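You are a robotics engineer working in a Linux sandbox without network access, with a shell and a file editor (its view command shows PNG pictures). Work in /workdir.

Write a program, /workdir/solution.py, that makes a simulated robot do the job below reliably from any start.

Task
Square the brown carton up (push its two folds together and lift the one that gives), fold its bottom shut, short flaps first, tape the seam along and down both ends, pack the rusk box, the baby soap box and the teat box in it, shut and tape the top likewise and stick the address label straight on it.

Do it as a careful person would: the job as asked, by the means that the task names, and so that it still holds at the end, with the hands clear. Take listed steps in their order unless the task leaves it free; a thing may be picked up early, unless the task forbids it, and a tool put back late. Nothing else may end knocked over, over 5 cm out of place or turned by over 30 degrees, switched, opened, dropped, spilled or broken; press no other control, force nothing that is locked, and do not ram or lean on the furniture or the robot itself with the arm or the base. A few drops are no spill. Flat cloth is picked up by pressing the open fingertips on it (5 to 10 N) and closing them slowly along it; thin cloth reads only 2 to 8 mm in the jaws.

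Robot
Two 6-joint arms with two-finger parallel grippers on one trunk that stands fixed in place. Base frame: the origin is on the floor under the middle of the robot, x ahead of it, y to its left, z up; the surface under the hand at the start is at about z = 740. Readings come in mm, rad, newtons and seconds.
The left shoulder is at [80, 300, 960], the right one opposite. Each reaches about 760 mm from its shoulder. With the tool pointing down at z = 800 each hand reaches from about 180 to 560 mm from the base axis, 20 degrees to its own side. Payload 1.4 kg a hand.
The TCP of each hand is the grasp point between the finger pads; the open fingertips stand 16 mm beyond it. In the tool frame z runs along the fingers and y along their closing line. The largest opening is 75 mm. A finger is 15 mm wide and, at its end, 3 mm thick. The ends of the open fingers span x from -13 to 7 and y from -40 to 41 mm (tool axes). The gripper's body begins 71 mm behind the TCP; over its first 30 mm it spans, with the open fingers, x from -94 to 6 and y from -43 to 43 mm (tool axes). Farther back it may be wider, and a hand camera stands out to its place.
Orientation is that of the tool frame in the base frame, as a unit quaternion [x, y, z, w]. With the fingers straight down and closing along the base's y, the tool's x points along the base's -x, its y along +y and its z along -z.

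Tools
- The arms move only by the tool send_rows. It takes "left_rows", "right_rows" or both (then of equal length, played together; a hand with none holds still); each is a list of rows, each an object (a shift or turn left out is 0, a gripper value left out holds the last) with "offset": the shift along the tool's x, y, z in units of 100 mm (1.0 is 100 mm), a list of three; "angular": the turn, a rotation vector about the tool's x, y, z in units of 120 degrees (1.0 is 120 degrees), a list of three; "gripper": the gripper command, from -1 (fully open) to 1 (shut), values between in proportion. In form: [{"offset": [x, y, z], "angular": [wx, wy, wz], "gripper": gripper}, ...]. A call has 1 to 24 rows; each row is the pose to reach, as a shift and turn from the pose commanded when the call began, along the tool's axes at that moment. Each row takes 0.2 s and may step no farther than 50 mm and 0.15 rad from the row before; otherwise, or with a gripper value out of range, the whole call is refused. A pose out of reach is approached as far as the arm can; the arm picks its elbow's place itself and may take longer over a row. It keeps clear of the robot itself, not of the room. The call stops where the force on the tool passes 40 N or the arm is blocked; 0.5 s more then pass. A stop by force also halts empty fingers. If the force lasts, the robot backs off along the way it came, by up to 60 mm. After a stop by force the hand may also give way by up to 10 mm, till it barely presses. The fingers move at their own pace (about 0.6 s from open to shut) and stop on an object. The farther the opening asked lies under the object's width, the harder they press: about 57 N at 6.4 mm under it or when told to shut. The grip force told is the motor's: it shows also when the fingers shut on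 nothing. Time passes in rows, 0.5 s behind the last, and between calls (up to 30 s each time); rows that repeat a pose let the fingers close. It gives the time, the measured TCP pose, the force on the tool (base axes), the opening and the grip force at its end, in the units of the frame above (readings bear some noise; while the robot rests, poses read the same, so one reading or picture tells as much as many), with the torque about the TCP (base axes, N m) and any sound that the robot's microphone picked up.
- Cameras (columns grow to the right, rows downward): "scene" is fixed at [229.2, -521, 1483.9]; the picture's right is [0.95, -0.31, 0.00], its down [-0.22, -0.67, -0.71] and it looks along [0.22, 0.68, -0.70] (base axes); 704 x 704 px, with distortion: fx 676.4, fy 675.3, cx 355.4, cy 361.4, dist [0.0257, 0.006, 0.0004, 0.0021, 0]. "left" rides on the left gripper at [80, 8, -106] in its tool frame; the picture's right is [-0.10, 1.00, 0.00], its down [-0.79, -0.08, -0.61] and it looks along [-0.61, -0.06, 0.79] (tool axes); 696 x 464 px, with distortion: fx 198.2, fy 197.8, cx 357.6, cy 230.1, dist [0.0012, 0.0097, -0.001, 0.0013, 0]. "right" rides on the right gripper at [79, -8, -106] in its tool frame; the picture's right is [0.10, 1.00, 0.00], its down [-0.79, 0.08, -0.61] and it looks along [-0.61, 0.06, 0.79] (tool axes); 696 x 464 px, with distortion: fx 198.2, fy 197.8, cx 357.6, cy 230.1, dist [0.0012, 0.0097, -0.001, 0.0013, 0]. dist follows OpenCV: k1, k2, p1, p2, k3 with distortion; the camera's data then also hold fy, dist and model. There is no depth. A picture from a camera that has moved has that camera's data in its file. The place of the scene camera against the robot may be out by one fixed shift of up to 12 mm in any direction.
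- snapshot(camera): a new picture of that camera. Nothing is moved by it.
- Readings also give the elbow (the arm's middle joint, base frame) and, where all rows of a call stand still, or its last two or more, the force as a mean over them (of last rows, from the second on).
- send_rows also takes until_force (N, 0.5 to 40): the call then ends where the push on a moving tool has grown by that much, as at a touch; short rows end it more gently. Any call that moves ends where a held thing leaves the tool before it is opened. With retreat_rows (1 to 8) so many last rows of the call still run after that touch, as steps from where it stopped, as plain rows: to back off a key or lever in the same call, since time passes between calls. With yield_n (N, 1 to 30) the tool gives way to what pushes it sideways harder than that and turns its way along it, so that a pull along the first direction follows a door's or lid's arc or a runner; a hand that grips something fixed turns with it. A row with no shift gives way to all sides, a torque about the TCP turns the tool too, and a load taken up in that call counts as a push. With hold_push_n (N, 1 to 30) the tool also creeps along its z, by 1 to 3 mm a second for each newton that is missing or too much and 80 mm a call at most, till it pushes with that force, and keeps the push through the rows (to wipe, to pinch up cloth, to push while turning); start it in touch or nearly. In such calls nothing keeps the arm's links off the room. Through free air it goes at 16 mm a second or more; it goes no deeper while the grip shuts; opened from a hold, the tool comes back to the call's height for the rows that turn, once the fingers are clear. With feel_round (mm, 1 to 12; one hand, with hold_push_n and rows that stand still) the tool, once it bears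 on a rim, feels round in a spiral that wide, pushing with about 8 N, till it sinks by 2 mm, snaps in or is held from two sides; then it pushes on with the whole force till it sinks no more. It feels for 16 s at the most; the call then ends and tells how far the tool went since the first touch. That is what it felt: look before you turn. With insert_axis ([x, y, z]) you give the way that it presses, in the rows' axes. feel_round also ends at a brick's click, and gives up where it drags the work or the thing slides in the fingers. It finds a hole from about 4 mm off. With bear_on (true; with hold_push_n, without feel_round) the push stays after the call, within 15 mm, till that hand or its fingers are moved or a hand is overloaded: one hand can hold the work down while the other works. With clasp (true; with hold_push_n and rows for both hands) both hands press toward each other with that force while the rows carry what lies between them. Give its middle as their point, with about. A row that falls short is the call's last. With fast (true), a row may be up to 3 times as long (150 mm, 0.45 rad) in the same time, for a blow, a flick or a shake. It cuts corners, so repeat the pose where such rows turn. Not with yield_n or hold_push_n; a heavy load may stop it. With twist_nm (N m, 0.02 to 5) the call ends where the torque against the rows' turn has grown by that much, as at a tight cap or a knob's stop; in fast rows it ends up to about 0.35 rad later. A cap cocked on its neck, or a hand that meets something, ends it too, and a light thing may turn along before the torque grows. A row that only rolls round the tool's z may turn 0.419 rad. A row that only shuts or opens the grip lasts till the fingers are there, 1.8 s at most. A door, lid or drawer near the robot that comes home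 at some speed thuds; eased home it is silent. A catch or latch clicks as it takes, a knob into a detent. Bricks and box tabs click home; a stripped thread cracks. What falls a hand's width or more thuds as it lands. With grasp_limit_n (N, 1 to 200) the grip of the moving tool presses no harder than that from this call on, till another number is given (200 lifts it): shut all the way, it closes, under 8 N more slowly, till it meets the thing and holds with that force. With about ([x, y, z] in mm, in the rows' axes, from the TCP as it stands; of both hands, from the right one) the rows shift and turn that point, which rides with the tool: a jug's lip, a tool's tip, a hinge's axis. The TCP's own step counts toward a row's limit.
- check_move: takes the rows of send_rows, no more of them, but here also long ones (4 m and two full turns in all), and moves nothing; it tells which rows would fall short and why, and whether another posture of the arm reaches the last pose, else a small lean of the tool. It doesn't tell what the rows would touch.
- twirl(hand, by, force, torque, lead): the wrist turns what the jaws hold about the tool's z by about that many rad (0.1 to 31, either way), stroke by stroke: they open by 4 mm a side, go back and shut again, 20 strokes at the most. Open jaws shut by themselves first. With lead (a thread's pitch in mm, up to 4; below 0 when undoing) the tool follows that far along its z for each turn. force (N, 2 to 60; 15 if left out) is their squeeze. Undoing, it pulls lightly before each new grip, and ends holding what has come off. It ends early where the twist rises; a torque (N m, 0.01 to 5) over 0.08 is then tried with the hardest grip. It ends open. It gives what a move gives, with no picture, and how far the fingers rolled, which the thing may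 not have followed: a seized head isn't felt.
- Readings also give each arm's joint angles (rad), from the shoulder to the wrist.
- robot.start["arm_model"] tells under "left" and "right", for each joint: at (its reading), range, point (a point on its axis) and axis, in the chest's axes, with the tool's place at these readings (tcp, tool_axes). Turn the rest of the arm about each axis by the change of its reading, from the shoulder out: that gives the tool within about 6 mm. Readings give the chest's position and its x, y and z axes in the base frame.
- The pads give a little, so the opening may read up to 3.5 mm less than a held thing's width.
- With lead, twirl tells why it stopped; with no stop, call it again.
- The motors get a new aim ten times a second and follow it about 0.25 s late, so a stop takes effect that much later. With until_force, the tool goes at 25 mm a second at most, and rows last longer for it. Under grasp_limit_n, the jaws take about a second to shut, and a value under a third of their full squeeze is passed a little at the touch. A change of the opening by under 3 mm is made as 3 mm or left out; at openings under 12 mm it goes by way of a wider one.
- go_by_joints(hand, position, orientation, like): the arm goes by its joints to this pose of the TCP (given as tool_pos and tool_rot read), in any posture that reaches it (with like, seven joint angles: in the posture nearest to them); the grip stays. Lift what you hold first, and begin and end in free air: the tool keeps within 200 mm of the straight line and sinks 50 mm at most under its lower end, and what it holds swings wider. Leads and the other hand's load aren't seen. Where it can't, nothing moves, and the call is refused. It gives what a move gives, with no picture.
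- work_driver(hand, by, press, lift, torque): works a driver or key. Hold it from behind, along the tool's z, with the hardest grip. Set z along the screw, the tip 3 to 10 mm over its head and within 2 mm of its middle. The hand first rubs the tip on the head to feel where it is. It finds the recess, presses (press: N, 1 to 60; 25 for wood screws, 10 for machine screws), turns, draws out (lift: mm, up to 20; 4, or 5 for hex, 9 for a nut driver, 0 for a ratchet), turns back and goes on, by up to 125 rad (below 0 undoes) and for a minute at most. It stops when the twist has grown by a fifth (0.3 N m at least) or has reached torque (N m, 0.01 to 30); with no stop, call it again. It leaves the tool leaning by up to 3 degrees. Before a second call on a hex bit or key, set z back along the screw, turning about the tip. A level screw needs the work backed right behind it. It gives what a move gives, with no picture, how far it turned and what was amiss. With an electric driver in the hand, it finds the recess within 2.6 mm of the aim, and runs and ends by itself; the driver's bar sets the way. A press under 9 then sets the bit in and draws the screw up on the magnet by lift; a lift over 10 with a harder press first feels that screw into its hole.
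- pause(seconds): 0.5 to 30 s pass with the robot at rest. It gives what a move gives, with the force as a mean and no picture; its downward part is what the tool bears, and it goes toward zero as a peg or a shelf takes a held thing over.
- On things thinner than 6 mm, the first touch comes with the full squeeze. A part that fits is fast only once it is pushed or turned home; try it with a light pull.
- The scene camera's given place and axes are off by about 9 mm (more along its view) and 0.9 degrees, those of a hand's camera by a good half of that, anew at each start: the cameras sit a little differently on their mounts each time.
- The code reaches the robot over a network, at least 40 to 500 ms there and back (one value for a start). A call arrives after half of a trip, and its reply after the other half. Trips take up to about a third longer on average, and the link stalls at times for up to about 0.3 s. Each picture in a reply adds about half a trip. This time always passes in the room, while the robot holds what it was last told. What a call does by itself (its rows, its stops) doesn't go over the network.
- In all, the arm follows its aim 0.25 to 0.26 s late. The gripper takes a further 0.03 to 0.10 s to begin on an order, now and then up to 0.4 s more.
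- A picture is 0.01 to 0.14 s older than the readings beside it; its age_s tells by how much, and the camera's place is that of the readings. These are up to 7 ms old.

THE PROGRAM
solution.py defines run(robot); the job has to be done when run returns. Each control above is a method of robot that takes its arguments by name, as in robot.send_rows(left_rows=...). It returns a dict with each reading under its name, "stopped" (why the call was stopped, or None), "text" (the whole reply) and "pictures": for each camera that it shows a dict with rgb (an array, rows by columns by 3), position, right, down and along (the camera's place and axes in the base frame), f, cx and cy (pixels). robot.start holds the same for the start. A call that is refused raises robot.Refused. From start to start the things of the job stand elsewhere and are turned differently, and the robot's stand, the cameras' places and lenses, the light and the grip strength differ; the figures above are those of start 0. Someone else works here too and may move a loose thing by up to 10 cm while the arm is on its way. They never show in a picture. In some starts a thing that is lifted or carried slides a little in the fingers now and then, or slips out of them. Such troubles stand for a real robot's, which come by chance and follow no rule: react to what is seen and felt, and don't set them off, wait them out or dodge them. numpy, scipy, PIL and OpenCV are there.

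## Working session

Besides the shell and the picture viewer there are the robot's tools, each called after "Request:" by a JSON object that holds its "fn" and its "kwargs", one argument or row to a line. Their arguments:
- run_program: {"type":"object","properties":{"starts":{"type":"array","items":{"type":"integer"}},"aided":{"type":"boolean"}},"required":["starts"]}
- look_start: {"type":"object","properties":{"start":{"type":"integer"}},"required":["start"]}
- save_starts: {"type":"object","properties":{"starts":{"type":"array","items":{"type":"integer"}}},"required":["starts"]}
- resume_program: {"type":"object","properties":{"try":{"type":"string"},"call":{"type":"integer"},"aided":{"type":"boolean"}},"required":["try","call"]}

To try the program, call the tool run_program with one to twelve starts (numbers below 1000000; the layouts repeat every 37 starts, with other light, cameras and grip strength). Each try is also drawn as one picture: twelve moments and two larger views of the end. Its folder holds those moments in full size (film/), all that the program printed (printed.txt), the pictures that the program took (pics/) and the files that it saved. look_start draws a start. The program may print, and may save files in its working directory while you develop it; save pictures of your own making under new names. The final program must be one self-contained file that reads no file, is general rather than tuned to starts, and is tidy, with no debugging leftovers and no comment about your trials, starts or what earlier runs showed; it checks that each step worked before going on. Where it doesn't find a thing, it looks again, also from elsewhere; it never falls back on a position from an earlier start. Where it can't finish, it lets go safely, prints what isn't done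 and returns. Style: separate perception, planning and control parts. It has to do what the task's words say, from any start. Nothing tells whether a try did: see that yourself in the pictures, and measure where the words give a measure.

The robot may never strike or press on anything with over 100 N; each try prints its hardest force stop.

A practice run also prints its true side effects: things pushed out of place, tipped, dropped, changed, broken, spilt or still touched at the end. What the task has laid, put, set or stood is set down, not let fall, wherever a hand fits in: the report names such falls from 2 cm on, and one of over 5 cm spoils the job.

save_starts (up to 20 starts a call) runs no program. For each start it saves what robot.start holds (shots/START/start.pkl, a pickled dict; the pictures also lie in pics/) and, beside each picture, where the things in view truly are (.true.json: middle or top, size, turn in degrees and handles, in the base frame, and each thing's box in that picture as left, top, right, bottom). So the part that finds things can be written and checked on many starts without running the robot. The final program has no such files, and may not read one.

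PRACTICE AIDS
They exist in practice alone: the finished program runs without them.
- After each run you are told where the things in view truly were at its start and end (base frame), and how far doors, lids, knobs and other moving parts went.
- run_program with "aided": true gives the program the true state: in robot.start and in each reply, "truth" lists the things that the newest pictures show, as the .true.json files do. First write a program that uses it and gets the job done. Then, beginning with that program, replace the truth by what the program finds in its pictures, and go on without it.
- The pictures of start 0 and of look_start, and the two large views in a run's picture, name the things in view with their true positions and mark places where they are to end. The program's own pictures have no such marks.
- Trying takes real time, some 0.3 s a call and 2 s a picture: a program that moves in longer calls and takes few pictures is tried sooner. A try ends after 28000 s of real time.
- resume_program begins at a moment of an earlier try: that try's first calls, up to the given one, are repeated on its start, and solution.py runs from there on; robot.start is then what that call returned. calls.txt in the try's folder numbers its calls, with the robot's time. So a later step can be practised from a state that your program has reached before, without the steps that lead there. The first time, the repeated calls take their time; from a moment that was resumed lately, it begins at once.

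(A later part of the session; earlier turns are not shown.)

```bash
cd /workdir && ls && ls src dev && ls runs | tail -20 && wc -l src/* solution.py
```

```text
__pycache__
dev
m.png
m1.png
m2.png
pics
runs
shots
solution.py
src
start0
trial.py
dev:
__pycache__
bot.py
build.sh
cq.py
dry.py
dry2.py
final.py
final_v1.py
final_v2.py
final_v3.py
final_v4.py
final_v5.py
gq.py
grips.py
harness.py
inject.py
keyviews.py
kin.py
lab.py
last.sh
lay.py
lib.py
logs.sh
lq.py
mont.py
peek.py
plan.py
see.py
sq.py
src_v3
steps.py
sub.py
top.py
tq.py
track.py
var.sh
vis.py
world.py

src:
a_geometry.py
b_arm.py
c_room.py
d_control.py
e_vision.py
f_poses.py
f_zlayout.py
g_job.py
h_run.py
130_start548923
130_start575634
130_start614044
130_start948316
131_start575634
132_start575634
133_start575634
134_start575634
135_start575634
136_start575634
137_start115105
137_start189970
137_start476362
137_start513352
137_start520691
137_start821631
137_start833577
137_start842194
137_start932920
137_start969015
   150 src/a_geometry.py
   157 src/b_arm.py
   235 src/c_room.py
   189 src/d_control.py
   476 src/e_vision.py
   276 src/f_poses.py
   168 src/f_zlayout.py
   667 src/g_job.py
    26 src/h_run.py
  2316 solution.py
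  4660 total
```

```bash
cd /workdir && for s in 821631 833577 969015; do echo == $s; cat runs/137_start$s/printed.txt; ls runs/137_start$s; wc -l runs/137_start$s/calls.txt; done
```

```text
== 821631
Trying to turn the carton over: the carton is not between the hands
Trying to turn the carton over: the carton is not to be seen
Trying to turn the carton over: the carton is not to be seen
Trying to turn the carton over: the carton is not to be seen
Not done: turn the carton over, pack the rusk box, pack the baby soap box, pack the teat box, fold the top, tape the top, take the label, stick the label on, put the tape gun back
calls.txt
film
film.png
pics
printed.txt
solution.py
331 runs/137_start821631/calls.txt
== 833577
Trying to turn the carton over: the carton is not between the hands
Trying to pack the baby soap box: the carton is not to be seen
Trying to pack the baby soap box: the carton is not to be seen
Trying to pack the baby soap box: the carton is not to be seen
Trying to pack the baby soap box: the carton is not to be seen
Not done: pack the baby soap box, pack the teat box, fold the top, tape the top, take the label, stick the label on, put the tape gun back
calls.txt
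film
film.png
pics
printed.txt
solution.py
466 runs/137_start833577/calls.txt
== 969015
Trying to turn the carton over: the carton is not between the hands
Trying to turn the carton over: the carton is not to be seen
Trying to turn the carton over: the carton is not to be seen
Trying to turn the carton over: the carton is not to be seen
Not done: turn the carton over, pack the rusk box, pack the baby soap box, pack the teat box, fold the top, tape the top, take the label, stick the label on, put the tape gun back
calls.txt
film
film.png
pics
printed.txt
solution.py
414 runs/137_start969015/calls.txt
```

```bash
cd /workdir && cp dev/final_v4.py solution.py && cat src/f_poses.py
```

```text
# ------------------------------------------- planning: where the hands go

TOP = HALF_HEIGHT + CARD / 2
END = HALF_LENGTH + CARD
TIPPED = 22


def carton_pose(place, yaw, on_flaps):
    """The carton's frame when its near short wall faces yaw; it stands on open flaps or a shut end."""
    return pose((*place, TABLE + (HALF_HEIGHT + FLAP if on_flaps else TOP)), rot(Z, yaw - 180))


def footing(carton):
    """The frame on the table under the lying carton's front wall."""
    return carton.pose @ inv(lying_pose(np.eye(4), 90 - carton.skew))


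def pad_touches(hand, T, point):
    """Ways for a hand's pads to bear from above on a point of a thing at T; all in the thing's frame."""
    return [inv(T) @ put(app(T, point), aimed(tilt, yaw - 90 * SIDE[hand], roll))
            for tilt in (25, 15, 34) for yaw in (0, -20, 20, -40, 40, -70, 70) for roll in (-90, 90)]


# Where the fingertips bear to slide the flat carton, and the packed one.
FLAT_POINTS = dict(zip(HANDS, app(inv(lying_pose(np.eye(4), 2)), [(-20, 70, 9), (105, -60, 13)])))
LID_POINTS = {LEFT: (-85, 50, TOP), RIGHT: (85, -50, TOP)}


def fold_stop(F, off, height, lean=28):
    """The left fingertips on the table, beside the fold that stays down."""
    return F @ put((-32, HALF_LENGTH + 6 + off, height), rot(X, -lean) @ down(), (0, 3, 16))


def wall_nudge(F, deg, off, height=0):
    """The left fingertips at the wall that rises from that fold, higher than the boxes."""
    return fold_stop(F @ pose(32 * X), off - 60 * cosd(deg) / sind(deg), 60 + height)


def fold_lift(F, deg, off=0, height=0):
    """The right fingertips' edge in the crease of the fold that gives."""
    point = (-32, -off - HALF_LENGTH - 2 * HALF_WIDTH * cosd(deg), CARD + 2 * HALF_WIDTH * sind(deg) + height)
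    return F @ put(point, rot(X, 25) @ down(), (0, 3, 16))


def fold_load(F, deg):
    across = np.interp(deg, (10, 30, 50, 70, 90, 110, 135), (14, 11, 8, 7.5, 4, 0, -2))
    return F[:3, :3] @ (0, across, np.interp(deg, (10, 30, 50, 70, 85, 100, 135), (1, 0, -3, -8, -17, -12, -7)))


def facing(C):
    return heading(-C[:3, 0]) % 360


def flap_pinch(C, side, deg, slant, along, out, turn):
    """Jaws round a flap, the fingers in its plane and slanted toward its x."""
    z = X * sind(slant) - Y * cosd(slant)
    return flap_frame(C, side, deg) @ put((along, out, 0), frame(z, turn * np.cross(Z, z)))


def roof_pinch(C):
    """The left jaws on the flap that is uppermost while the carton lies."""
    return flap_pinch(C, "far long", 0, -30, 0, 50, 1)


def tipped(C, deg):
    """The lying carton, tipped about the far edge that it rests on."""
    edge = np.array([0, -HALF_WIDTH - CARD, -HALF_HEIGHT - FLAP])
    return C @ pose(edge, rot(X, -deg)) @ pose(-edge)


def roof_hook(C, deg):
    """The open jaws lift that flap while the carton tips; they are turned as they will be once it is TIPPED."""
    return put(tip_of(roof_pinch(tipped(C, deg))), roof_pinch(tipped(C, TIPPED))[:3, :3])


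def aloft(C, height):
    """The open carton with its lowest corner at this height over the table."""
    return raised(C, TABLE + height + abs(C[2, :3]) @ (END, HALF_WIDTH + CARD, HALF_HEIGHT + FLAP) - C[2, 3])


def way_onto_top(start, end):
    return [aloft(between(tipped(start, TIPPED), end, f), 15) for f in np.linspace(0, 1, 13)] + [end]


def near_short_pinch(C, deg):
    return flap_pinch(C, "near short", deg, -20, 0, 52, 1)


def far_short_pinch(C, deg):
    return flap_pinch(C, "far short", deg, 28, -10, 52, -1)


def long_pinch(C, side, deg):
    """The left jaws on a long flap's near end, the fingers nearly along its hinge."""
    way = SIDES[side][1]
    slant = np.interp(C[2, 3] - TABLE, (TOP, HALF_HEIGHT + FLAP), (57 + 5 * way, 64))
    return flap_pinch(C, side, deg, -slant * way, 93 * way, 60, way)


def flap_push(C, side, deg, lean, along):
    """Shut fingers on a flap: their slanted back on its free edge at first, then their tips on its face."""
    n = C[:3, :3] @ SIDES[side]
    R = frame(n * sind(lean) - Z * cosd(lean), n)
    F = flap_frame(C, side, deg)
    if deg < 45 + lean:
        return put(app(F, (along, FLAP, CARD / 2)), R, (-21, 0, 3))
    return put(app(F, (along, PUSH_RADIUS, CARD / 2)), R, (np.interp(deg - lean, (80, 130), (-8, 6)), 0, 16))


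PUSH_RADIUS, FORK = 60.0, 36.0
FOLDED = 55.0                           # beyond this a short flap is no longer pinched
SPRUNG, HANDED_OVER = 40.0, 65.0        # where a long flap springs back to, and where one hand takes it over from the other


def near_short_push(C, deg):
    return flap_push(C, "near short", deg, np.interp(deg, (135, 165), (-26, -15)), 0)


def fork_push(C, side, deg, R, along):
    """Open jaws astride a flap, the outer finger's pad on its face."""
    outer = np.sign(R[:, 1] @ C[:3, :3] @ SIDES[side])
    return put(app(flap_frame(C, side, deg), (along, PUSH_RADIUS - 4, CARD / 2)), R, (0, outer * FORK / 2, 16))


def near_short_fork(C, deg):
    return fork_push(C, "near short", deg, near_short_pinch(C, np.interp(deg, (0, 60), (-10, -25)))[:3, :3], 0)


def far_short_fork(C, deg):
    return fork_push(C, "far short", deg, far_short_pinch(C, np.interp(deg, (10, 60), (10, 0)))[:3, :3], -10)


def flap_load(C, side, deg, T):
    """What the fingers exert to hold a flap at deg against its crease."""
    moment = (230 if "short" in side else 340) * np.interp(deg, (-10, 20, 90, 160), (0, 0.85, 1, 1.2))
    return [(-flap_frame(C, side, max(deg, 30))[:3, 2] * moment / PUSH_RADIUS, tip_of(T))]


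def far_long_press(C, deg, height=0):
    """The right fingertips on the far long flap, clear of the near one's swing."""
    return put(app(flap_frame(C, "far long", deg), (-65, 44, CARD / 2)) + Z * height, aimed(20 + height / 4, facing(C) - 150, 45))


def seam_hold(C, deg=90):
    """The left fingertips on both long flaps, near the end where the tape will finish; with the jaws' opening."""
    _, across, height = app(flap_frame(np.eye(4), "far long", deg), (0, 56, CARD / 2))
    return put(app(C, (-60, 0, height)), aimed(35, facing(C) - 180), (7, 0, 16)), min(2 * across, 75)


def side_hold(C, height=0):
    """Shut fingertips on the far long flap, out of the tape gun's way."""
    return put(app(C, (-80, 60, TOP + height)), aimed(58, -85, -45))


def wall_touch(point, normal, lean, slant):
    """Shut fingertips on an upright wall, slanted only about the tool's x so that their pads bear.

    The hand comes from above, leaning away from the robot by 'lean'.
    """
    away = np.cross(normal, Z) * np.sign(normal[1])
    up = Z * cosd(lean) + away * sind(lean)
    return put(point + 2 * normal, frame(-normal * cosd(slant) - up * sind(slant), Z * sind(lean) - away * cosd(lean)))


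def wall_touches(C, axle, normal):
    """Ways to touch the carton where an axle comes out of a long wall, in the carton's frame."""
    point = app(C, axle + normal * (HALF_WIDTH + CARD))
    return [inv(C) @ wall_touch(point, C[:3, :3] @ normal, lean, slant) for lean in range(-70, 71, 7) for slant in (36, 45, 54)]


def tumbled(spot, height, deg):
    """The upside-down carton over a spot, its middle at this height, rolled away from the robot by deg."""
    return shadow(spot) @ pose(Z * height, rot(Y, deg))


def way_onto_wall(spot, C, lift):
    clear = max(165 + lift, 200)
    stages = (clear, 30), (205, 60), (178, 85), (END + 22, 90), (END - 3, 90)
    lifted = [raised(C, height) for height in range(20, lift + 1, 35)]
    return [*lifted, between(lifted[-1], tumbled(spot, clear, 15), 0.6)] + [tumbled(spot, *stage) for stage in stages]


def way_upright(spot, C):
    stages = (END + 26, 90), (152, 120), (131, 150), (80, 180), (TOP - 1, 180)
    return [raised(C, 12)] + [tumbled(spot, *stage) for stage in stages]


def settled(C, quarters):
    """How the carton on these ways comes to rest after so many quarter turns."""
    return tumbled(pose(C[:3, 3], rot(Z, heading(C[:3, 1]) - 90)), (HALF_HEIGHT + FLAP, END, TOP)[quarters], 90 * quarters)


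FLOOR = 2 * CARD + 0.5 - TOP
BERTHS = {"rusk box": (20, -38, 0, -18), "baby soap box": (10, 32, 0, 9), "teat box": (20, -29, 40, -9)}     # x, y, height, tilt


def berth(name):
    along, across, base, _ = BERTHS[name]
    return pose((along, across, FLOOR + base + GOODS[name][2] / 2))


def stowing_way(name):
    """The hand's poses from the carton's mouth to a box's berth; a tilt keeps the hand off the long flaps."""
    (_, across, _, tilt), size = BERTHS[name], GOODS[name]
    last = raised(berth(name), size[1] / 2 * abs(sind(tilt)) + 1) @ pose((0, 0, 0), rot(X, tilt)) @ box_grip(size)
    stages = (-8, 148, 0), (-8, 100, 0.1), (-8, 62, 0.35), (-3, 34, 0.65)
    return [pose((x, across * part, z), rot(X, tilt * part) @ down(0)) for x, z, part in stages if z > last[2, 3] + 15] + [last]


def box_grip(size, turn=0, pitch=0, roll=0):
    """The hand on a box, behind its middle, so that the box comes to lie clear of the near flap's swing."""
    return pose((0, 0, 0), rot(Z, turn)) @ put((-16, 0, size[2] / 2 - 19), rot(X, roll) @ rot(Y, pitch) @ down(0))


LABEL_GRIP = put((-41, 0, 0), aimed(60, 0, 90))
LABEL_SPOT = pose((0, -30, TOP + 0.5))


def label_pinch(L):
    """Jaws round the waiting label's end, high enough that they do not pry it against the feeder's edge."""
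    return L @ pose((5, 0, 8)) @ LABEL_GRIP


def peeling_way(L):
    return [L @ pose(shift) @ LABEL_GRIP for shift in ((-30, 0, 13), (-60, 0, 40), (-70, 0, 130))]


def label_hold(S, height):
    """The held end of the label at this height over its spot S, while its free end rests on the carton."""
    return S @ pose((98 - np.sqrt(97 ** 2 - min(height, 62) ** 2), 0, height)) @ LABEL_GRIP


def label_dab(S, x, height=0):
    return S @ put((x, 0, height), aimed(32, 135), (7, 0, 16))


# The tape gun's frame: x toward its nose, z along the roller.
GUN_WEIGHT, GUN_CENTRE, GUN_BUTT = 3.8, (30, 0, 0), (-137, -17, 0)
ROLLER, ROLLER_RADIUS = np.array([141.5, -50.5, 0]), 12.0
TAPE_START, TAPE_END = -174, 180
GUN_JAWS = 46
GUN_CARRY_GRIP = pose((-57, -17, 2), down(0))
GUN_WORK_GRIP = pose((-34, -17, -7), down(180))


def gun_at(C, roller, nose):
    """The gun with its roller's middle at this point of the carton; nose is its angle from straight down."""
    R = frame(-C[:3, 1], -Z * cosd(nose) - C[:3, 0] * sind(nose))
    return put(app(C, roller), R, ROLLER)


def seam_path(s):
    """The roller's middle (x, z), the surface's normal and the way ahead, s mm from the middle of the seam."""
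    side, beyond = (-1 if s > 0 else 1), max(abs(s) - END, 0)
    turn = min(np.degrees(beyond / ROLLER_RADIUS), 90)
    normal = np.array([side * sind(turn), 0, cosd(turn)])
    edge = np.array([side * min(abs(s), END), 0, TOP - max(beyond - ROLLER_RADIUS * np.pi / 2, 0)])
    return edge + ROLLER_RADIUS * normal, normal, np.cross(normal, Y)


def seam_nose(s):
    return np.interp(s, (-130, -95, -40, 40, 105, 125), (20, 8, 10, -20, -55, -60))


def seam_pressure(s):
    """Lighter round the edges, where the soft arm would jump."""
    return np.interp(abs(s), (95, 112, 132, 145), (7, 3, 3, 5.5))


# The roller's place and the nose's angle before the tape is laid, and while it is drawn over the blade.
TAPE_STANDOFF = seam_path(TAPE_START)[0] + (18, 0, 8), 20
TAPE_CUT = [(seam_path(TAPE_END)[0] + shift, -55) for shift in ((-22, -5, 15), (-45, -55, 110))]
# Where the tape has to be, with the hand that can look there and the surface's normal.
TAPE_LINES = ((LEFT, ((-105, 0, TOP), (105, 0, TOP)), Z),
              (LEFT, ((-END, 0, TOP - 10), (-END, 0, TOP - 32)), -X),
              (RIGHT, ((END, 0, TOP - 10), (END, 0, TOP - 32)), X))
```

```bash
cd /workdir && sed -n 1,420p src/g_job.py
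```

```text
# ---------------------------------------------------- the steps of the job

class Job:
    def __init__(self, robot):
        self.room = Room()
        self.arms = Arms(robot, self.room)
        self.eyes = Eyes(self.arms)
        self.layout, self.is_retry = None, False

    def approach(self, hand, name, standoff, jaws, spread=LOOSE):
        """Takes a hand near a thing and looks again from there, since the thing may have been moved meanwhile."""
        for _ in range(3):
            before = self.eyes.pose_of(name)
            self.arms.travel(hand, standoff(), jaws)
            if near(before, self.eyes.find(name, hand, spread, here=True), 15, 0.15):
                self.arms.travel(hand, standoff(), jaws)
                return
        raise Trouble(f"the {name} does not stay in its place")

    def reach_for(self, hand, name, grip, back, jaws, spread=LOOSE):
        """Brings a hand along its fingers to the pose grip() at a thing; where the thing is gone by then, it begins anew."""
        last = np.eye(4)
        for _ in range(3):
            self.approach(hand, name, lambda: eased(hand, backed(grip(), back)), jaws, spread)
            standoff, T = self.arms.aim[hand], grip()
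            self.arms.line(hand, T, step=12)
            if near(last, T, 8, 0.08) or self.eyes.is_in_place(name, hand, spread):
                return T
            self.arms.line(hand, standoff, step=12)
            last = T
        raise Trouble(f"the {name} does not stay in its place")

    def shut_on(self, hand, what, width, tolerance, force=200):
        self.arms.grip(hand, 0, grasp_limit_n=force)
        if not DRY and abs(self.arms.opening[hand] - width) > tolerance:
            raise Trouble(f"the jaws did not get the {what}")

    def take_gun(self, grip):
        """Grips the tape gun; close to the robot's stand the hand leans away from it, and the gun rights itself in the jaws."""
        def leaning_grip():
            poses = [self.eyes.pose_of("gun") @ pose(grip[:3, 3], rot(X, roll) @ grip[:3, :3]) for roll in range(0, 22, 3)]
            return max(poses, key=lambda T: min(self.layout.room_by_stand(T), 17))

        T = self.reach_for(RIGHT, "gun", leaning_grip, 82, GUN_JAWS)
        self.shut_on(RIGHT, "tape gun", 22, 4 + 26 * abs(T[2, 1]))
        log('gun roll', round(T[2, 1], 2), self.arms.opening[RIGHT])
        self.arms.take_up(RIGHT, "gun", grip)

    def let_go(self, hand, place):
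        held = self.arms.held.pop(hand)
        self.room.place(held.name, place)
        self.arms.grip(hand, max(self.arms.opening[hand] + 8, GUN_JAWS))

    def set_down(self, hand, place):
        arms, name, T = self.arms, self.arms.held[hand].name, eased(hand, place @ self.arms.held[hand].grip)
        arms.travel(hand, eased(hand, raised(T, 55)), step=25, turn=0.12)
        arms.lower(hand, T)
        self.let_go(hand, place)
        arms.line(hand, eased(hand, backed(arms.aim[hand], 80)), step=15)
        if not near(self.eyes.find(name, hand, here=True), place, 25, 0.25):
            raise Trouble(f"the {name} does not lie where it was put")

    def back_off(self):
        """Takes the hands clear of the work and puts back what they carry, or notes where it fell."""
        arms = self.arms
        for hand in HANDS[::-1]:
            if hand in arms.held and arms.opening[hand] < arms.held[hand].width - 6:
                lost = arms.held.pop(hand)
                self.room.lay_out(lost.name, shadow(arms.read[hand] @ inv(lost.grip)))
            with suppress(Trouble):
                arms.withdraw(hand)
        for hand in sorted(HANDS[::-1], key=arms.held.__contains__) * 2:
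            with suppress(Trouble):
                if hand in arms.held and arms.held[hand].name != "label":
                    self.set_down(hand, arms.held[hand].origin)
                arms.park(hand)

    def attempt(self, what, step):
        """Does a step, beginning it anew after a trouble; tells whether it was done."""
        for count in range(4):
            self.is_retry = count > 0
            try:
                step()
                return True
            except Trouble as trouble:
                print(f"Trying to {what}: {trouble}")
                trouble_note(self, trouble)
                self.back_off()
        return False

    def raise_fold(self, F, angles, effort=1.0):
        """Leads the right fold along its arc; tells how far the fingertips lag behind, in the axes of F."""
        arms, way = self.arms, [fold_lift(F, deg) for deg in angles]
        arms.line(RIGHT, [arms.leaning(RIGHT, T, [(effort * fold_load(F, deg), tip_of(T))]) for deg, T in zip(angles, way)], step=7)
        fold_note(self, F, angles[-1])
        return (tip_of(way[-1]) - tip_of(arms.read[RIGHT])) @ F[:3, :3] * (not DRY)

    def open_folds(self, F):
        """Pushes the folds together and lifts the right one till the layers part; tells where the carton proved to be."""
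        arms, height = self.arms, -5
        F = raised(F, arms.feel_down(RIGHT, fold_lift(F, 0, 14, -1)) * (not DRY) + 1)
        log('table', F[2, 3])
        for effort in np.linspace(1.2, 1.4, 9):
            G = raised(F, height)
            arms.settle(RIGHT, fold_lift(G, 2, 10))
            lag = self.raise_fold(G, (2,), effort)[1]
            if lag > -26:
                G = G @ pose(-Y * (lag + 7))
                lag = self.raise_fold(G, (2, 10, 20), effort)[1]
                if lag > -22:
                    lag = self.raise_fold(G, (28, 36), effort)[1]
                if -15 < lag < 3:
                    return G
                arms.line(RIGHT, [fold_lift(G, deg) for deg in (20, 10, 4)], step=8)
            arms.line(RIGHT, fold_lift(G, 2, 14), step=8)
            # Fingertips set too low lift both layers and are held back; set too high, they run on over the fold.
            height += 2.7 if lag > 0 else -2
        raise Trouble("the carton does not open")

    def bar_left_fold(self, F):
        """Sets the left fingertips against the fold, first nudging the flat carton away from the feeder; tells its place."""
        arms = self.arms
        arms.travel(LEFT, eased(LEFT, fold_stop(F, 10, 50, 0)), jaws=0)
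        F = raised(F, arms.feel_down(LEFT, fold_stop(F, 10, 0, 0)) * (not DRY))
        log('table', F[2, 3])
        arms.line(LEFT, [fold_stop(F, 10, 2, 0), fold_stop(F, -max(self.feeder_overlap(), 8), 2, 0)], step=6)
        F = F @ pose(Y * (F[:3, 1] @ (tip_of(arms.read[LEFT]) - tip_of(fold_stop(F, 0, 0, 0)))))
        fold_note(self, F, 0)
        stop = fold_stop(F, 3, 0)
        arms.line(LEFT, [fold_stop(F, 5, 8, 0), fold_stop(F, 4, 10), raised(stop, -2)], step=6)
        arms.line(LEFT, arms.leaning(LEFT, stop, [(F[:3, :3] @ (0, -8, -11), tip_of(stop))]), step=6)
        return raised(F, TABLE - F[2, 3])

    def feeder_overlap(self):
        """How far the flat carton has to go from the feeder for the left hand to lean between them."""
        aside = app(inv(footing(self.room.carton)), self.room.things["feeder"][0][:3, 3])[1]
        return np.clip(92 + HALF_LENGTH + FEEDER[1] / 2 - aside, 0, 27) * (aside > HALF_LENGTH)

    def drag(self, name, goal, points, force):
        """Fingertips press on a thing, each hand's at its point, and take it over the table toward a goal."""
        arms, start, blocks, aims = self.arms, self.eyes.pose_of(name), self.room.blocks(but=(name, "table")), {}
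        way = [between(start, goal, f) for f in np.linspace(0, 1, 6)]
        touches = {hand: best_touch(hand, pad_touches(hand, goal, point), [raised(start, 35), *way], blocks, 20)
                   for hand, point in points.items()}
        for hand, T in touches.items():
            arms.travel(hand, eased(hand, raised(start @ T, 35)), jaws=0)
        for hand, T in touches.items():
            higher = arms.feel_down(hand, start @ T, step=3) * (not DRY)
            log('higher', hand, round(higher, 1))
            path = [raised(G @ T, higher) for G in way]
            pull = 0.45 * unit(tip_of(path[-1]) - tip_of(path[0]))
            aims[hand] = [arms.leaning(hand, U, [(force * (pull * (U is not path[0]) - Z), tip_of(U))]) for U in path]
        arms.lines(aims, step=8, turn=0.06)
        self.room.place(name, goal)
        note(self, "slid", "slid" + name[:3])
        arms.lines({hand: [arms.read[hand], eased(hand, raised(arms.read[hand], 50))] for hand in points}, step=10)

    def slide(self, name, goal, is_fine, points, force, spread=LOOSE):
        """Drags a thing toward a goal till it is seen in a place that is fine."""
        for _ in range(4):
            self.drag(name, goal, points, force)
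            self.arms.park(RIGHT)
            if is_fine(self.eyes.find(name, LEFT, spread)):
                return
        raise Trouble(f"the {name} does not slide into its place")

    def make_room(self):
        """Moves aside the boxes that lie where the carton is to go, and brings the carton to where it can be opened."""
        def has_room(C):
            F = C @ inv(lying_pose(np.eye(4), 2))
            log('open', ints(list(layout.opening_margins(F))))
            return layout.can_open(F) and min(layout.opening_margins(F)) > 0

        layout = self.layout
        for name in filter(layout.is_in_the_way, GOODS):
            self.arms.park(RIGHT)
            self.pick(name)
            self.set_down(LEFT, layout.aside(self.arms.held[LEFT]))
        if not layout.can_open(footing(self.room.carton)):
            self.arms.park(RIGHT)
            self.eyes.find("carton", LEFT)
            self.slide("carton", lying_pose(layout.flat, 2), has_room, FLAT_POINTS, 9)

    def find_ajar(self):
        """Finds the lying carton, however far it is open."""
        F = shadow(footing(self.room.carton))
        self.eyes.tell_apart([(lying_pose(F, deg), 90 - deg) for deg in range(2, 83, 10)])

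    def push_back(self):
        """Pushes a half-open carton that has slid to the left back to where there is room for a hand beside it."""
        arms, carton = self.arms, self.room.carton
        F, deg = footing(carton), 90 - carton.skew
        way = app(inv(self.layout.flat), F[:3, 3])[1] + 20
        if deg > 28 and way > 28:
            arms.travel(LEFT, eased(LEFT, wall_nudge(F, deg, 25, 40)), jaws=0)
            arms.line(LEFT, [wall_nudge(F, deg, 20), wall_nudge(F, deg, -way), wall_nudge(F, deg, 25 - way, 40)], step=7)
            carton.pose = lying_pose(F @ pose(-way * Y), deg)
            self.find_ajar()

    def square_up(self):
        """Opens the flat carton and bends it on beyond square, since it springs back."""
        arms, carton = self.arms, self.room.carton
        if carton.skew < 80:
            self.find_ajar()
            self.push_back()
        ajar = 88 - carton.skew
        arms.travel(LEFT, eased(LEFT, fold_stop(footing(carton), 10, 50, 0)), jaws=0)
        self.approach(RIGHT, "carton", lambda: fold_lift(footing(carton), ajar, 14 + self.feeder_overlap(), 80), 0)
        F = self.bar_left_fold(footing(carton))
        if ajar < 12:
            F, ajar = self.open_folds(F), 45
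        else:
            arms.settle(RIGHT, fold_lift(F, ajar, 12))
        carton.pose, carton.skew = lying_pose(F, 50), 40.0
        self.raise_fold(F, np.linspace(ajar, 70, 5))
        sunk = self.raise_fold(F, (78, 86))[2]
        if sunk > 9:
            raise Trouble("the fold slipped from the fingers")
        arms.line(LEFT, [fold_stop(F, 3, 8), fold_stop(F, 30, 70), eased(LEFT, fold_stop(F, 170, 170))], step=20)
        if self.raise_fold(F, (93, 100, 108))[2] > sunk + 7:
            raise Trouble("the carton slid from under the fingers")
        self.raise_fold(F, (112, 124, 138))
        self.raise_fold(F, (124, 112, 100, 90), 0.3)
        arms.line(RIGHT, fold_lift(F, 90, 25, 50), step=12)
        carton.pose, carton.skew = lying_pose(F, 82), 8.0
        fold_note(self, F, 90)
        arms.park(RIGHT)
        self.eyes.find("carton", LEFT, LYING)
        if abs(carton.skew) > 22:
            raise Trouble("the carton does not stay square")

    def stand_on_top(self):
        """Lifts the lying carton by a bottom flap and stands it on its open top."""
        arms, carton = self.arms, self.room.carton
        if self.is_retry:
            self.eyes.tell_apart([(carton.pose, carton.skew), (self.layout.standing, carton.skew)])
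            if carton.pose[2, 2] > 0.5:
                return
        self.reach_for(LEFT, "carton", lambda: roof_hook(carton.squared_about("far long"), 0), 45, 50, LYING)
        start, end = carton.squared_about("far long"), self.layout.standing
        arms.line(LEFT, [roof_hook(start, deg) for deg in (TIPPED / 2, TIPPED)], jaws=16, step=10)
        self.shut_on(LEFT, "flap", CARD, 2.3)
        arms.line(LEFT, [roof_pinch(C) for C in way_onto_top(start, end)], step=12, turn=0.08)
        carton.pose = end @ inv(start) @ carton.pose
        note(self, "down")
        arms.grip(LEFT, 40)
        arms.line(LEFT, backed(roof_pinch(end), 45), step=12)
        note(self, "stood")

    def hold_far_short_flap(self, goal, drag):
        """Pinches the far short flap, and drags the carton to the goal by it if need be."""
        arms, carton = self.arms, self.room.carton
        self.reach_for(RIGHT, "carton", lambda: far_short_pinch(carton.squared_about("far short"), carton.flaps["far short"]), 45, 50, OPEN)
        self.shut_on(RIGHT, "flap", CARD, 2.3)
        if drag:
            way = [between(carton.pose, goal, f) for f in np.linspace(0, 1, 6)]
            arms.line(RIGHT, [far_short_pinch(C, carton.flaps["far short"]) for C in way], step=12, turn=0.07)
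            carton.pose = goal
            note(self, "dragged")
            self.eyes.find("carton", LEFT, OPEN)

    def carry(self, goal):
        """Takes the carton by the near short flap as well, pulls it square and sets it down, keeping hold."""
        carton = self.room.carton
        self.pinch(LEFT, near_short_pinch(carton.squared_about("near short"), carton.flaps["near short"]))
        note(self, "pinched")
        way = [raised(between(carton.pose, goal, f), 8) for f in np.linspace(0, 1, 6)] + [goal]
        self.arms.lines({LEFT: [*map(near_short_pinch, way, np.linspace(carton.flaps["near short"], -10, len(way)))],
                         RIGHT: [*map(far_short_pinch, way, np.linspace(carton.flaps["far short"], 10, len(way)))]}, step=12, turn=0.07)
        carton.pose, carton.skew, carton.flaps["far short"] = goal, 0.0, 10
        note(self, "carried", "carried")

    def pinch(self, hand, T, opening=50):
        """Takes a flap between the jaws."""
        self.arms.travel(hand, eased(hand, backed(T, 45)), jaws=opening)
        self.arms.line(hand, T, step=12)
        self.shut_on(hand, "flap", CARD, 2.3)

    def push_flap(self, hand, side, push, angles, held_at):
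        """One hand pushes a flap over while the other steadies the carton by its pinch."""
        arms, C, holder = self.arms, self.room.carton.pose, OTHER[hand]
        for deg in angles:
            given = (tip_of(arms.read[holder]) - tip_of(held_at)) * (1, 1, 0) * (not DRY)
            T = moved(push(C, deg), given)
            (force, _), = load = flap_load(C, side, deg, T)
            miss = arms.servo(hand, T, load, along={holder: arms.leaning(holder, held_at, [(-force * (1, 1, 0), tip_of(held_at))])})
            note(self, f"{side} {deg} miss {miss:.0f}", deg == angles[-1] and side.replace(" ", "_"))
            if miss > (9 if deg == angles[-1] else 15) and not DRY:
                raise Trouble(f"the {side} flap does not give")
            self.room.carton.bend(side, deg)

    def fold_near_short_flap(self):
        """Begins with both short flaps in the jaws, and bends the near one so far in that it stays shut."""
        arms, C = self.arms, self.room.carton.pose
        arms.line(LEFT, near_short_fork(C, -5), jaws=FORK, step=5)
        self.push_flap(LEFT, "near short", near_short_fork, (16, 32, 48, 64, 80), far_short_pinch(C, 10))
        arms.bias[LEFT] *= 0
        arms.line(LEFT, moved(near_short_fork(C, 82), -C[:3, 0] * FORK / 3), step=5)
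        arms.line(LEFT, near_short_push(C, 84), jaws=0, turn=0.12)
        note(self, "shut")
        self.push_flap(LEFT, "near short", near_short_push, (100, 130, 163), far_short_pinch(C, 10))
        arms.line(LEFT, [near_short_push(C, deg) for deg in (140, 115, 90, 60)], step=12, turn=0.1)

    def fold_far_flaps(self):
        """Begins with the far short flap in the right jaws, unless it is down; folds it, and the far long flap over it."""
        arms, C, flaps = self.arms, self.room.carton.pose, self.room.carton.flaps
        way_out = [moved(far_short_fork(C, 90), C[:3, :3] @ shift) for shift in ((0, 0, 12), (0, -15, 45), (0, -20, 70))]
        self.pinch(LEFT, long_pinch(C, "far long", flaps["far long"]))
        note(self, "pinched")
        self.roll_long_flap("far long", 0)
        if flaps["far short"] < FOLDED:
            arms.line(RIGHT, far_short_fork(C, flaps["far short"] - 2), jaws=FORK, step=5)
        else:
            arms.travel(RIGHT, way_out[-1], jaws=FORK)
            arms.line(RIGHT, way_out[::-1], step=12)
        angles = [deg for deg in (20, 36, 54, 72) if deg > flaps["far short"]] + [90]
        self.push_flap(RIGHT, "far short", far_short_fork, angles, long_pinch(C, "far long", 0))
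        arms.bias[LEFT] *= 0
        self.roll_long_flap("far long", 58)
        arms.line(RIGHT, way_out, step=12)
        self.room.carton.creased["far short"] = 87      # the long flap keeps it down

    def roll_long_flap(self, side, goal):
        """Turns the pinched flap about its hinge."""
        arms, carton = self.arms, self.room.carton
        arms.line(LEFT, [long_pinch(carton.pose, side, deg) for deg in np.linspace(carton.flaps[side], goal, 5)[1:]], turn=0.08)
        note(self, f"{side} {goal}")
        if np.linalg.norm(tip_of(arms.read[LEFT]) - tip_of(arms.aim[LEFT])) > 24:
            raise Trouble(f"the {side} flap does not give")
        carton.bend(side, goal)

    def leave_long_flap(self, side):
        carton = self.room.carton
        self.arms.grip(LEFT, 14)
        self.arms.line(LEFT, backed(long_pinch(carton.pose, side, carton.flaps[side]), 37), step=12)
        note(self, "left it", side.replace(" ", "_"))

    def press(self, hand, T, force, **pace):
        self.arms.line(hand, self.arms.leaning(hand, T, [(-Z * force, tip_of(T))]), **{"step": 8, **pace})

    def hand_over_far_long_flap(self):
        """The left jaws bring it so far down that the right fingertips can hold it without shoving the carton."""
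        C = self.room.carton.pose
        self.roll_long_flap("far long", HANDED_OVER)
        self.arms.travel(RIGHT, far_long_press(C, HANDED_OVER, 30), jaws=0)
        self.press(RIGHT, far_long_press(C, HANDED_OVER), 6)
        note(self, "pressed")
        self.leave_long_flap("far long")

    def pinch_near_long_flap(self):
        """Reaches farther on a miss, since the carton creeps away from the hand while it is worked on."""
        carton = self.room.carton
        for creep in (4, 11):
            carton.pose = carton.pose @ pose(creep * X)
            with suppress(Trouble):
                return self.pinch(LEFT, long_pinch(carton.pose, "near long", carton.flaps["near long"]))
        raise Trouble("the jaws did not get the near long flap")

    def fold_near_long_flap(self):
        """Begins with the right fingertips on the far long flap, and leaves both long flaps ajar over the short ones."""
        carton, C = self.room.carton, self.room.carton.pose
        self.press(RIGHT, far_long_press(C, 90), 10)
        carton.bend("far long", 90)
        self.pinch_near_long_flap()
        note(self, "pinched")
        self.roll_long_flap("near long", 80)
        self.roll_long_flap("near long", SPRUNG)
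        self.leave_long_flap("near long")
        self.arms.line(RIGHT, [far_long_press(C, deg) for deg in (75, 60, 45)] + [far_long_press(C, 45, 45)], step=10)
        carton.flaps["far long"] = 45

    def hold_seam(self):
        """Presses both long flaps shut with the left fingertips."""
        arms, carton = self.arms, self.room.carton
        arms.park(RIGHT)
        if not carton.taped:
            carton.let_spring()
        self.approach(LEFT, "carton", lambda: raised(seam_hold(carton.pose, SPRUNG)[0], 40), 75, AJAR)
        for deg in (SPRUNG, 50, 62, 75, 90):
            T, opening = seam_hold(carton.pose, deg)
            self.press(LEFT, T, 13 * sind(deg) * (deg > SPRUNG), jaws=opening)
            note(self, f"landing {deg}")
        carton.flaps.update({"near long": 90, "far long": 90})
        note(self, "held", "held")

    def gun_aim(self, roller, nose, force=np.zeros(3)):
        """The right hand's aim for a roller that exerts this force; both in the carton's frame."""
        C = self.room.carton.pose
        G = gun_at(C, roller + self.gun_offset, nose)
        loads = [(Z * GUN_WEIGHT, app(G, GUN_CENTRE)), (C[:3, :3] @ force, app(G, ROLLER))]
        return self.arms.leaning(RIGHT, G @ GUN_WORK_GRIP, loads)

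    def roller_place(self):
        return app(inv(self.room.carton.pose) @ self.arms.read[RIGHT] @ inv(GUN_WORK_GRIP), ROLLER)

    def roll_tape(self, stops):
        """Rolls from stop to stop; each reading corrects the surface's place and the pull that the tape needs."""
        for start, stop in zip(stops, stops[1:]):
            aims = []
            for s in np.linspace(start, stop, 2 + int(abs(stop - start) / 12))[1:]:
                roller, normal, ahead = seam_path(s)
                aims.append(self.gun_aim(roller, seam_nose(s), self.pull * ahead - seam_pressure(s) * normal))
            self.arms.line(RIGHT, aims, step=7, turn=0.1)
            error = (self.roller_place() - roller - self.gun_offset) * (not DRY)
            self.pull = np.clip(self.pull - 0.12 * error @ ahead, -2, 3)
            if max(abs(normal)) > 0.99:
                self.gun_offset = np.clip(self.gun_offset + 0.7 * (error @ normal) * normal, -18, 18)
            gun_note(self, f"s{stop} e{error @ ahead:.0f},{error @ normal:.0f} p{self.pull:.1f}")
            if error @ ahead < -28:
                raise Trouble("the roller is stuck")

    def roll_over_edge(self, s):
        """Goes straight on from s till the roller sinks over the edge, which tells where the next face is."""
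        roller, normal, ahead = seam_path(s)
        level = self.roller_place() @ normal
        for run in range(10, 54, 7):
            self.arms.line(RIGHT, self.gun_aim(roller + run * ahead, seam_nose(s + run), self.pull * ahead - 4.5 * normal), step=7, turn=0.1)
            sunk = np.clip(level - self.roller_place() @ normal, 0, ROLLER_RADIUS)
            gun_note(self, f"edge {s + run} sunk {sunk:.0f}")
            if sunk > 6 and not DRY or DRY and run > 20:
```

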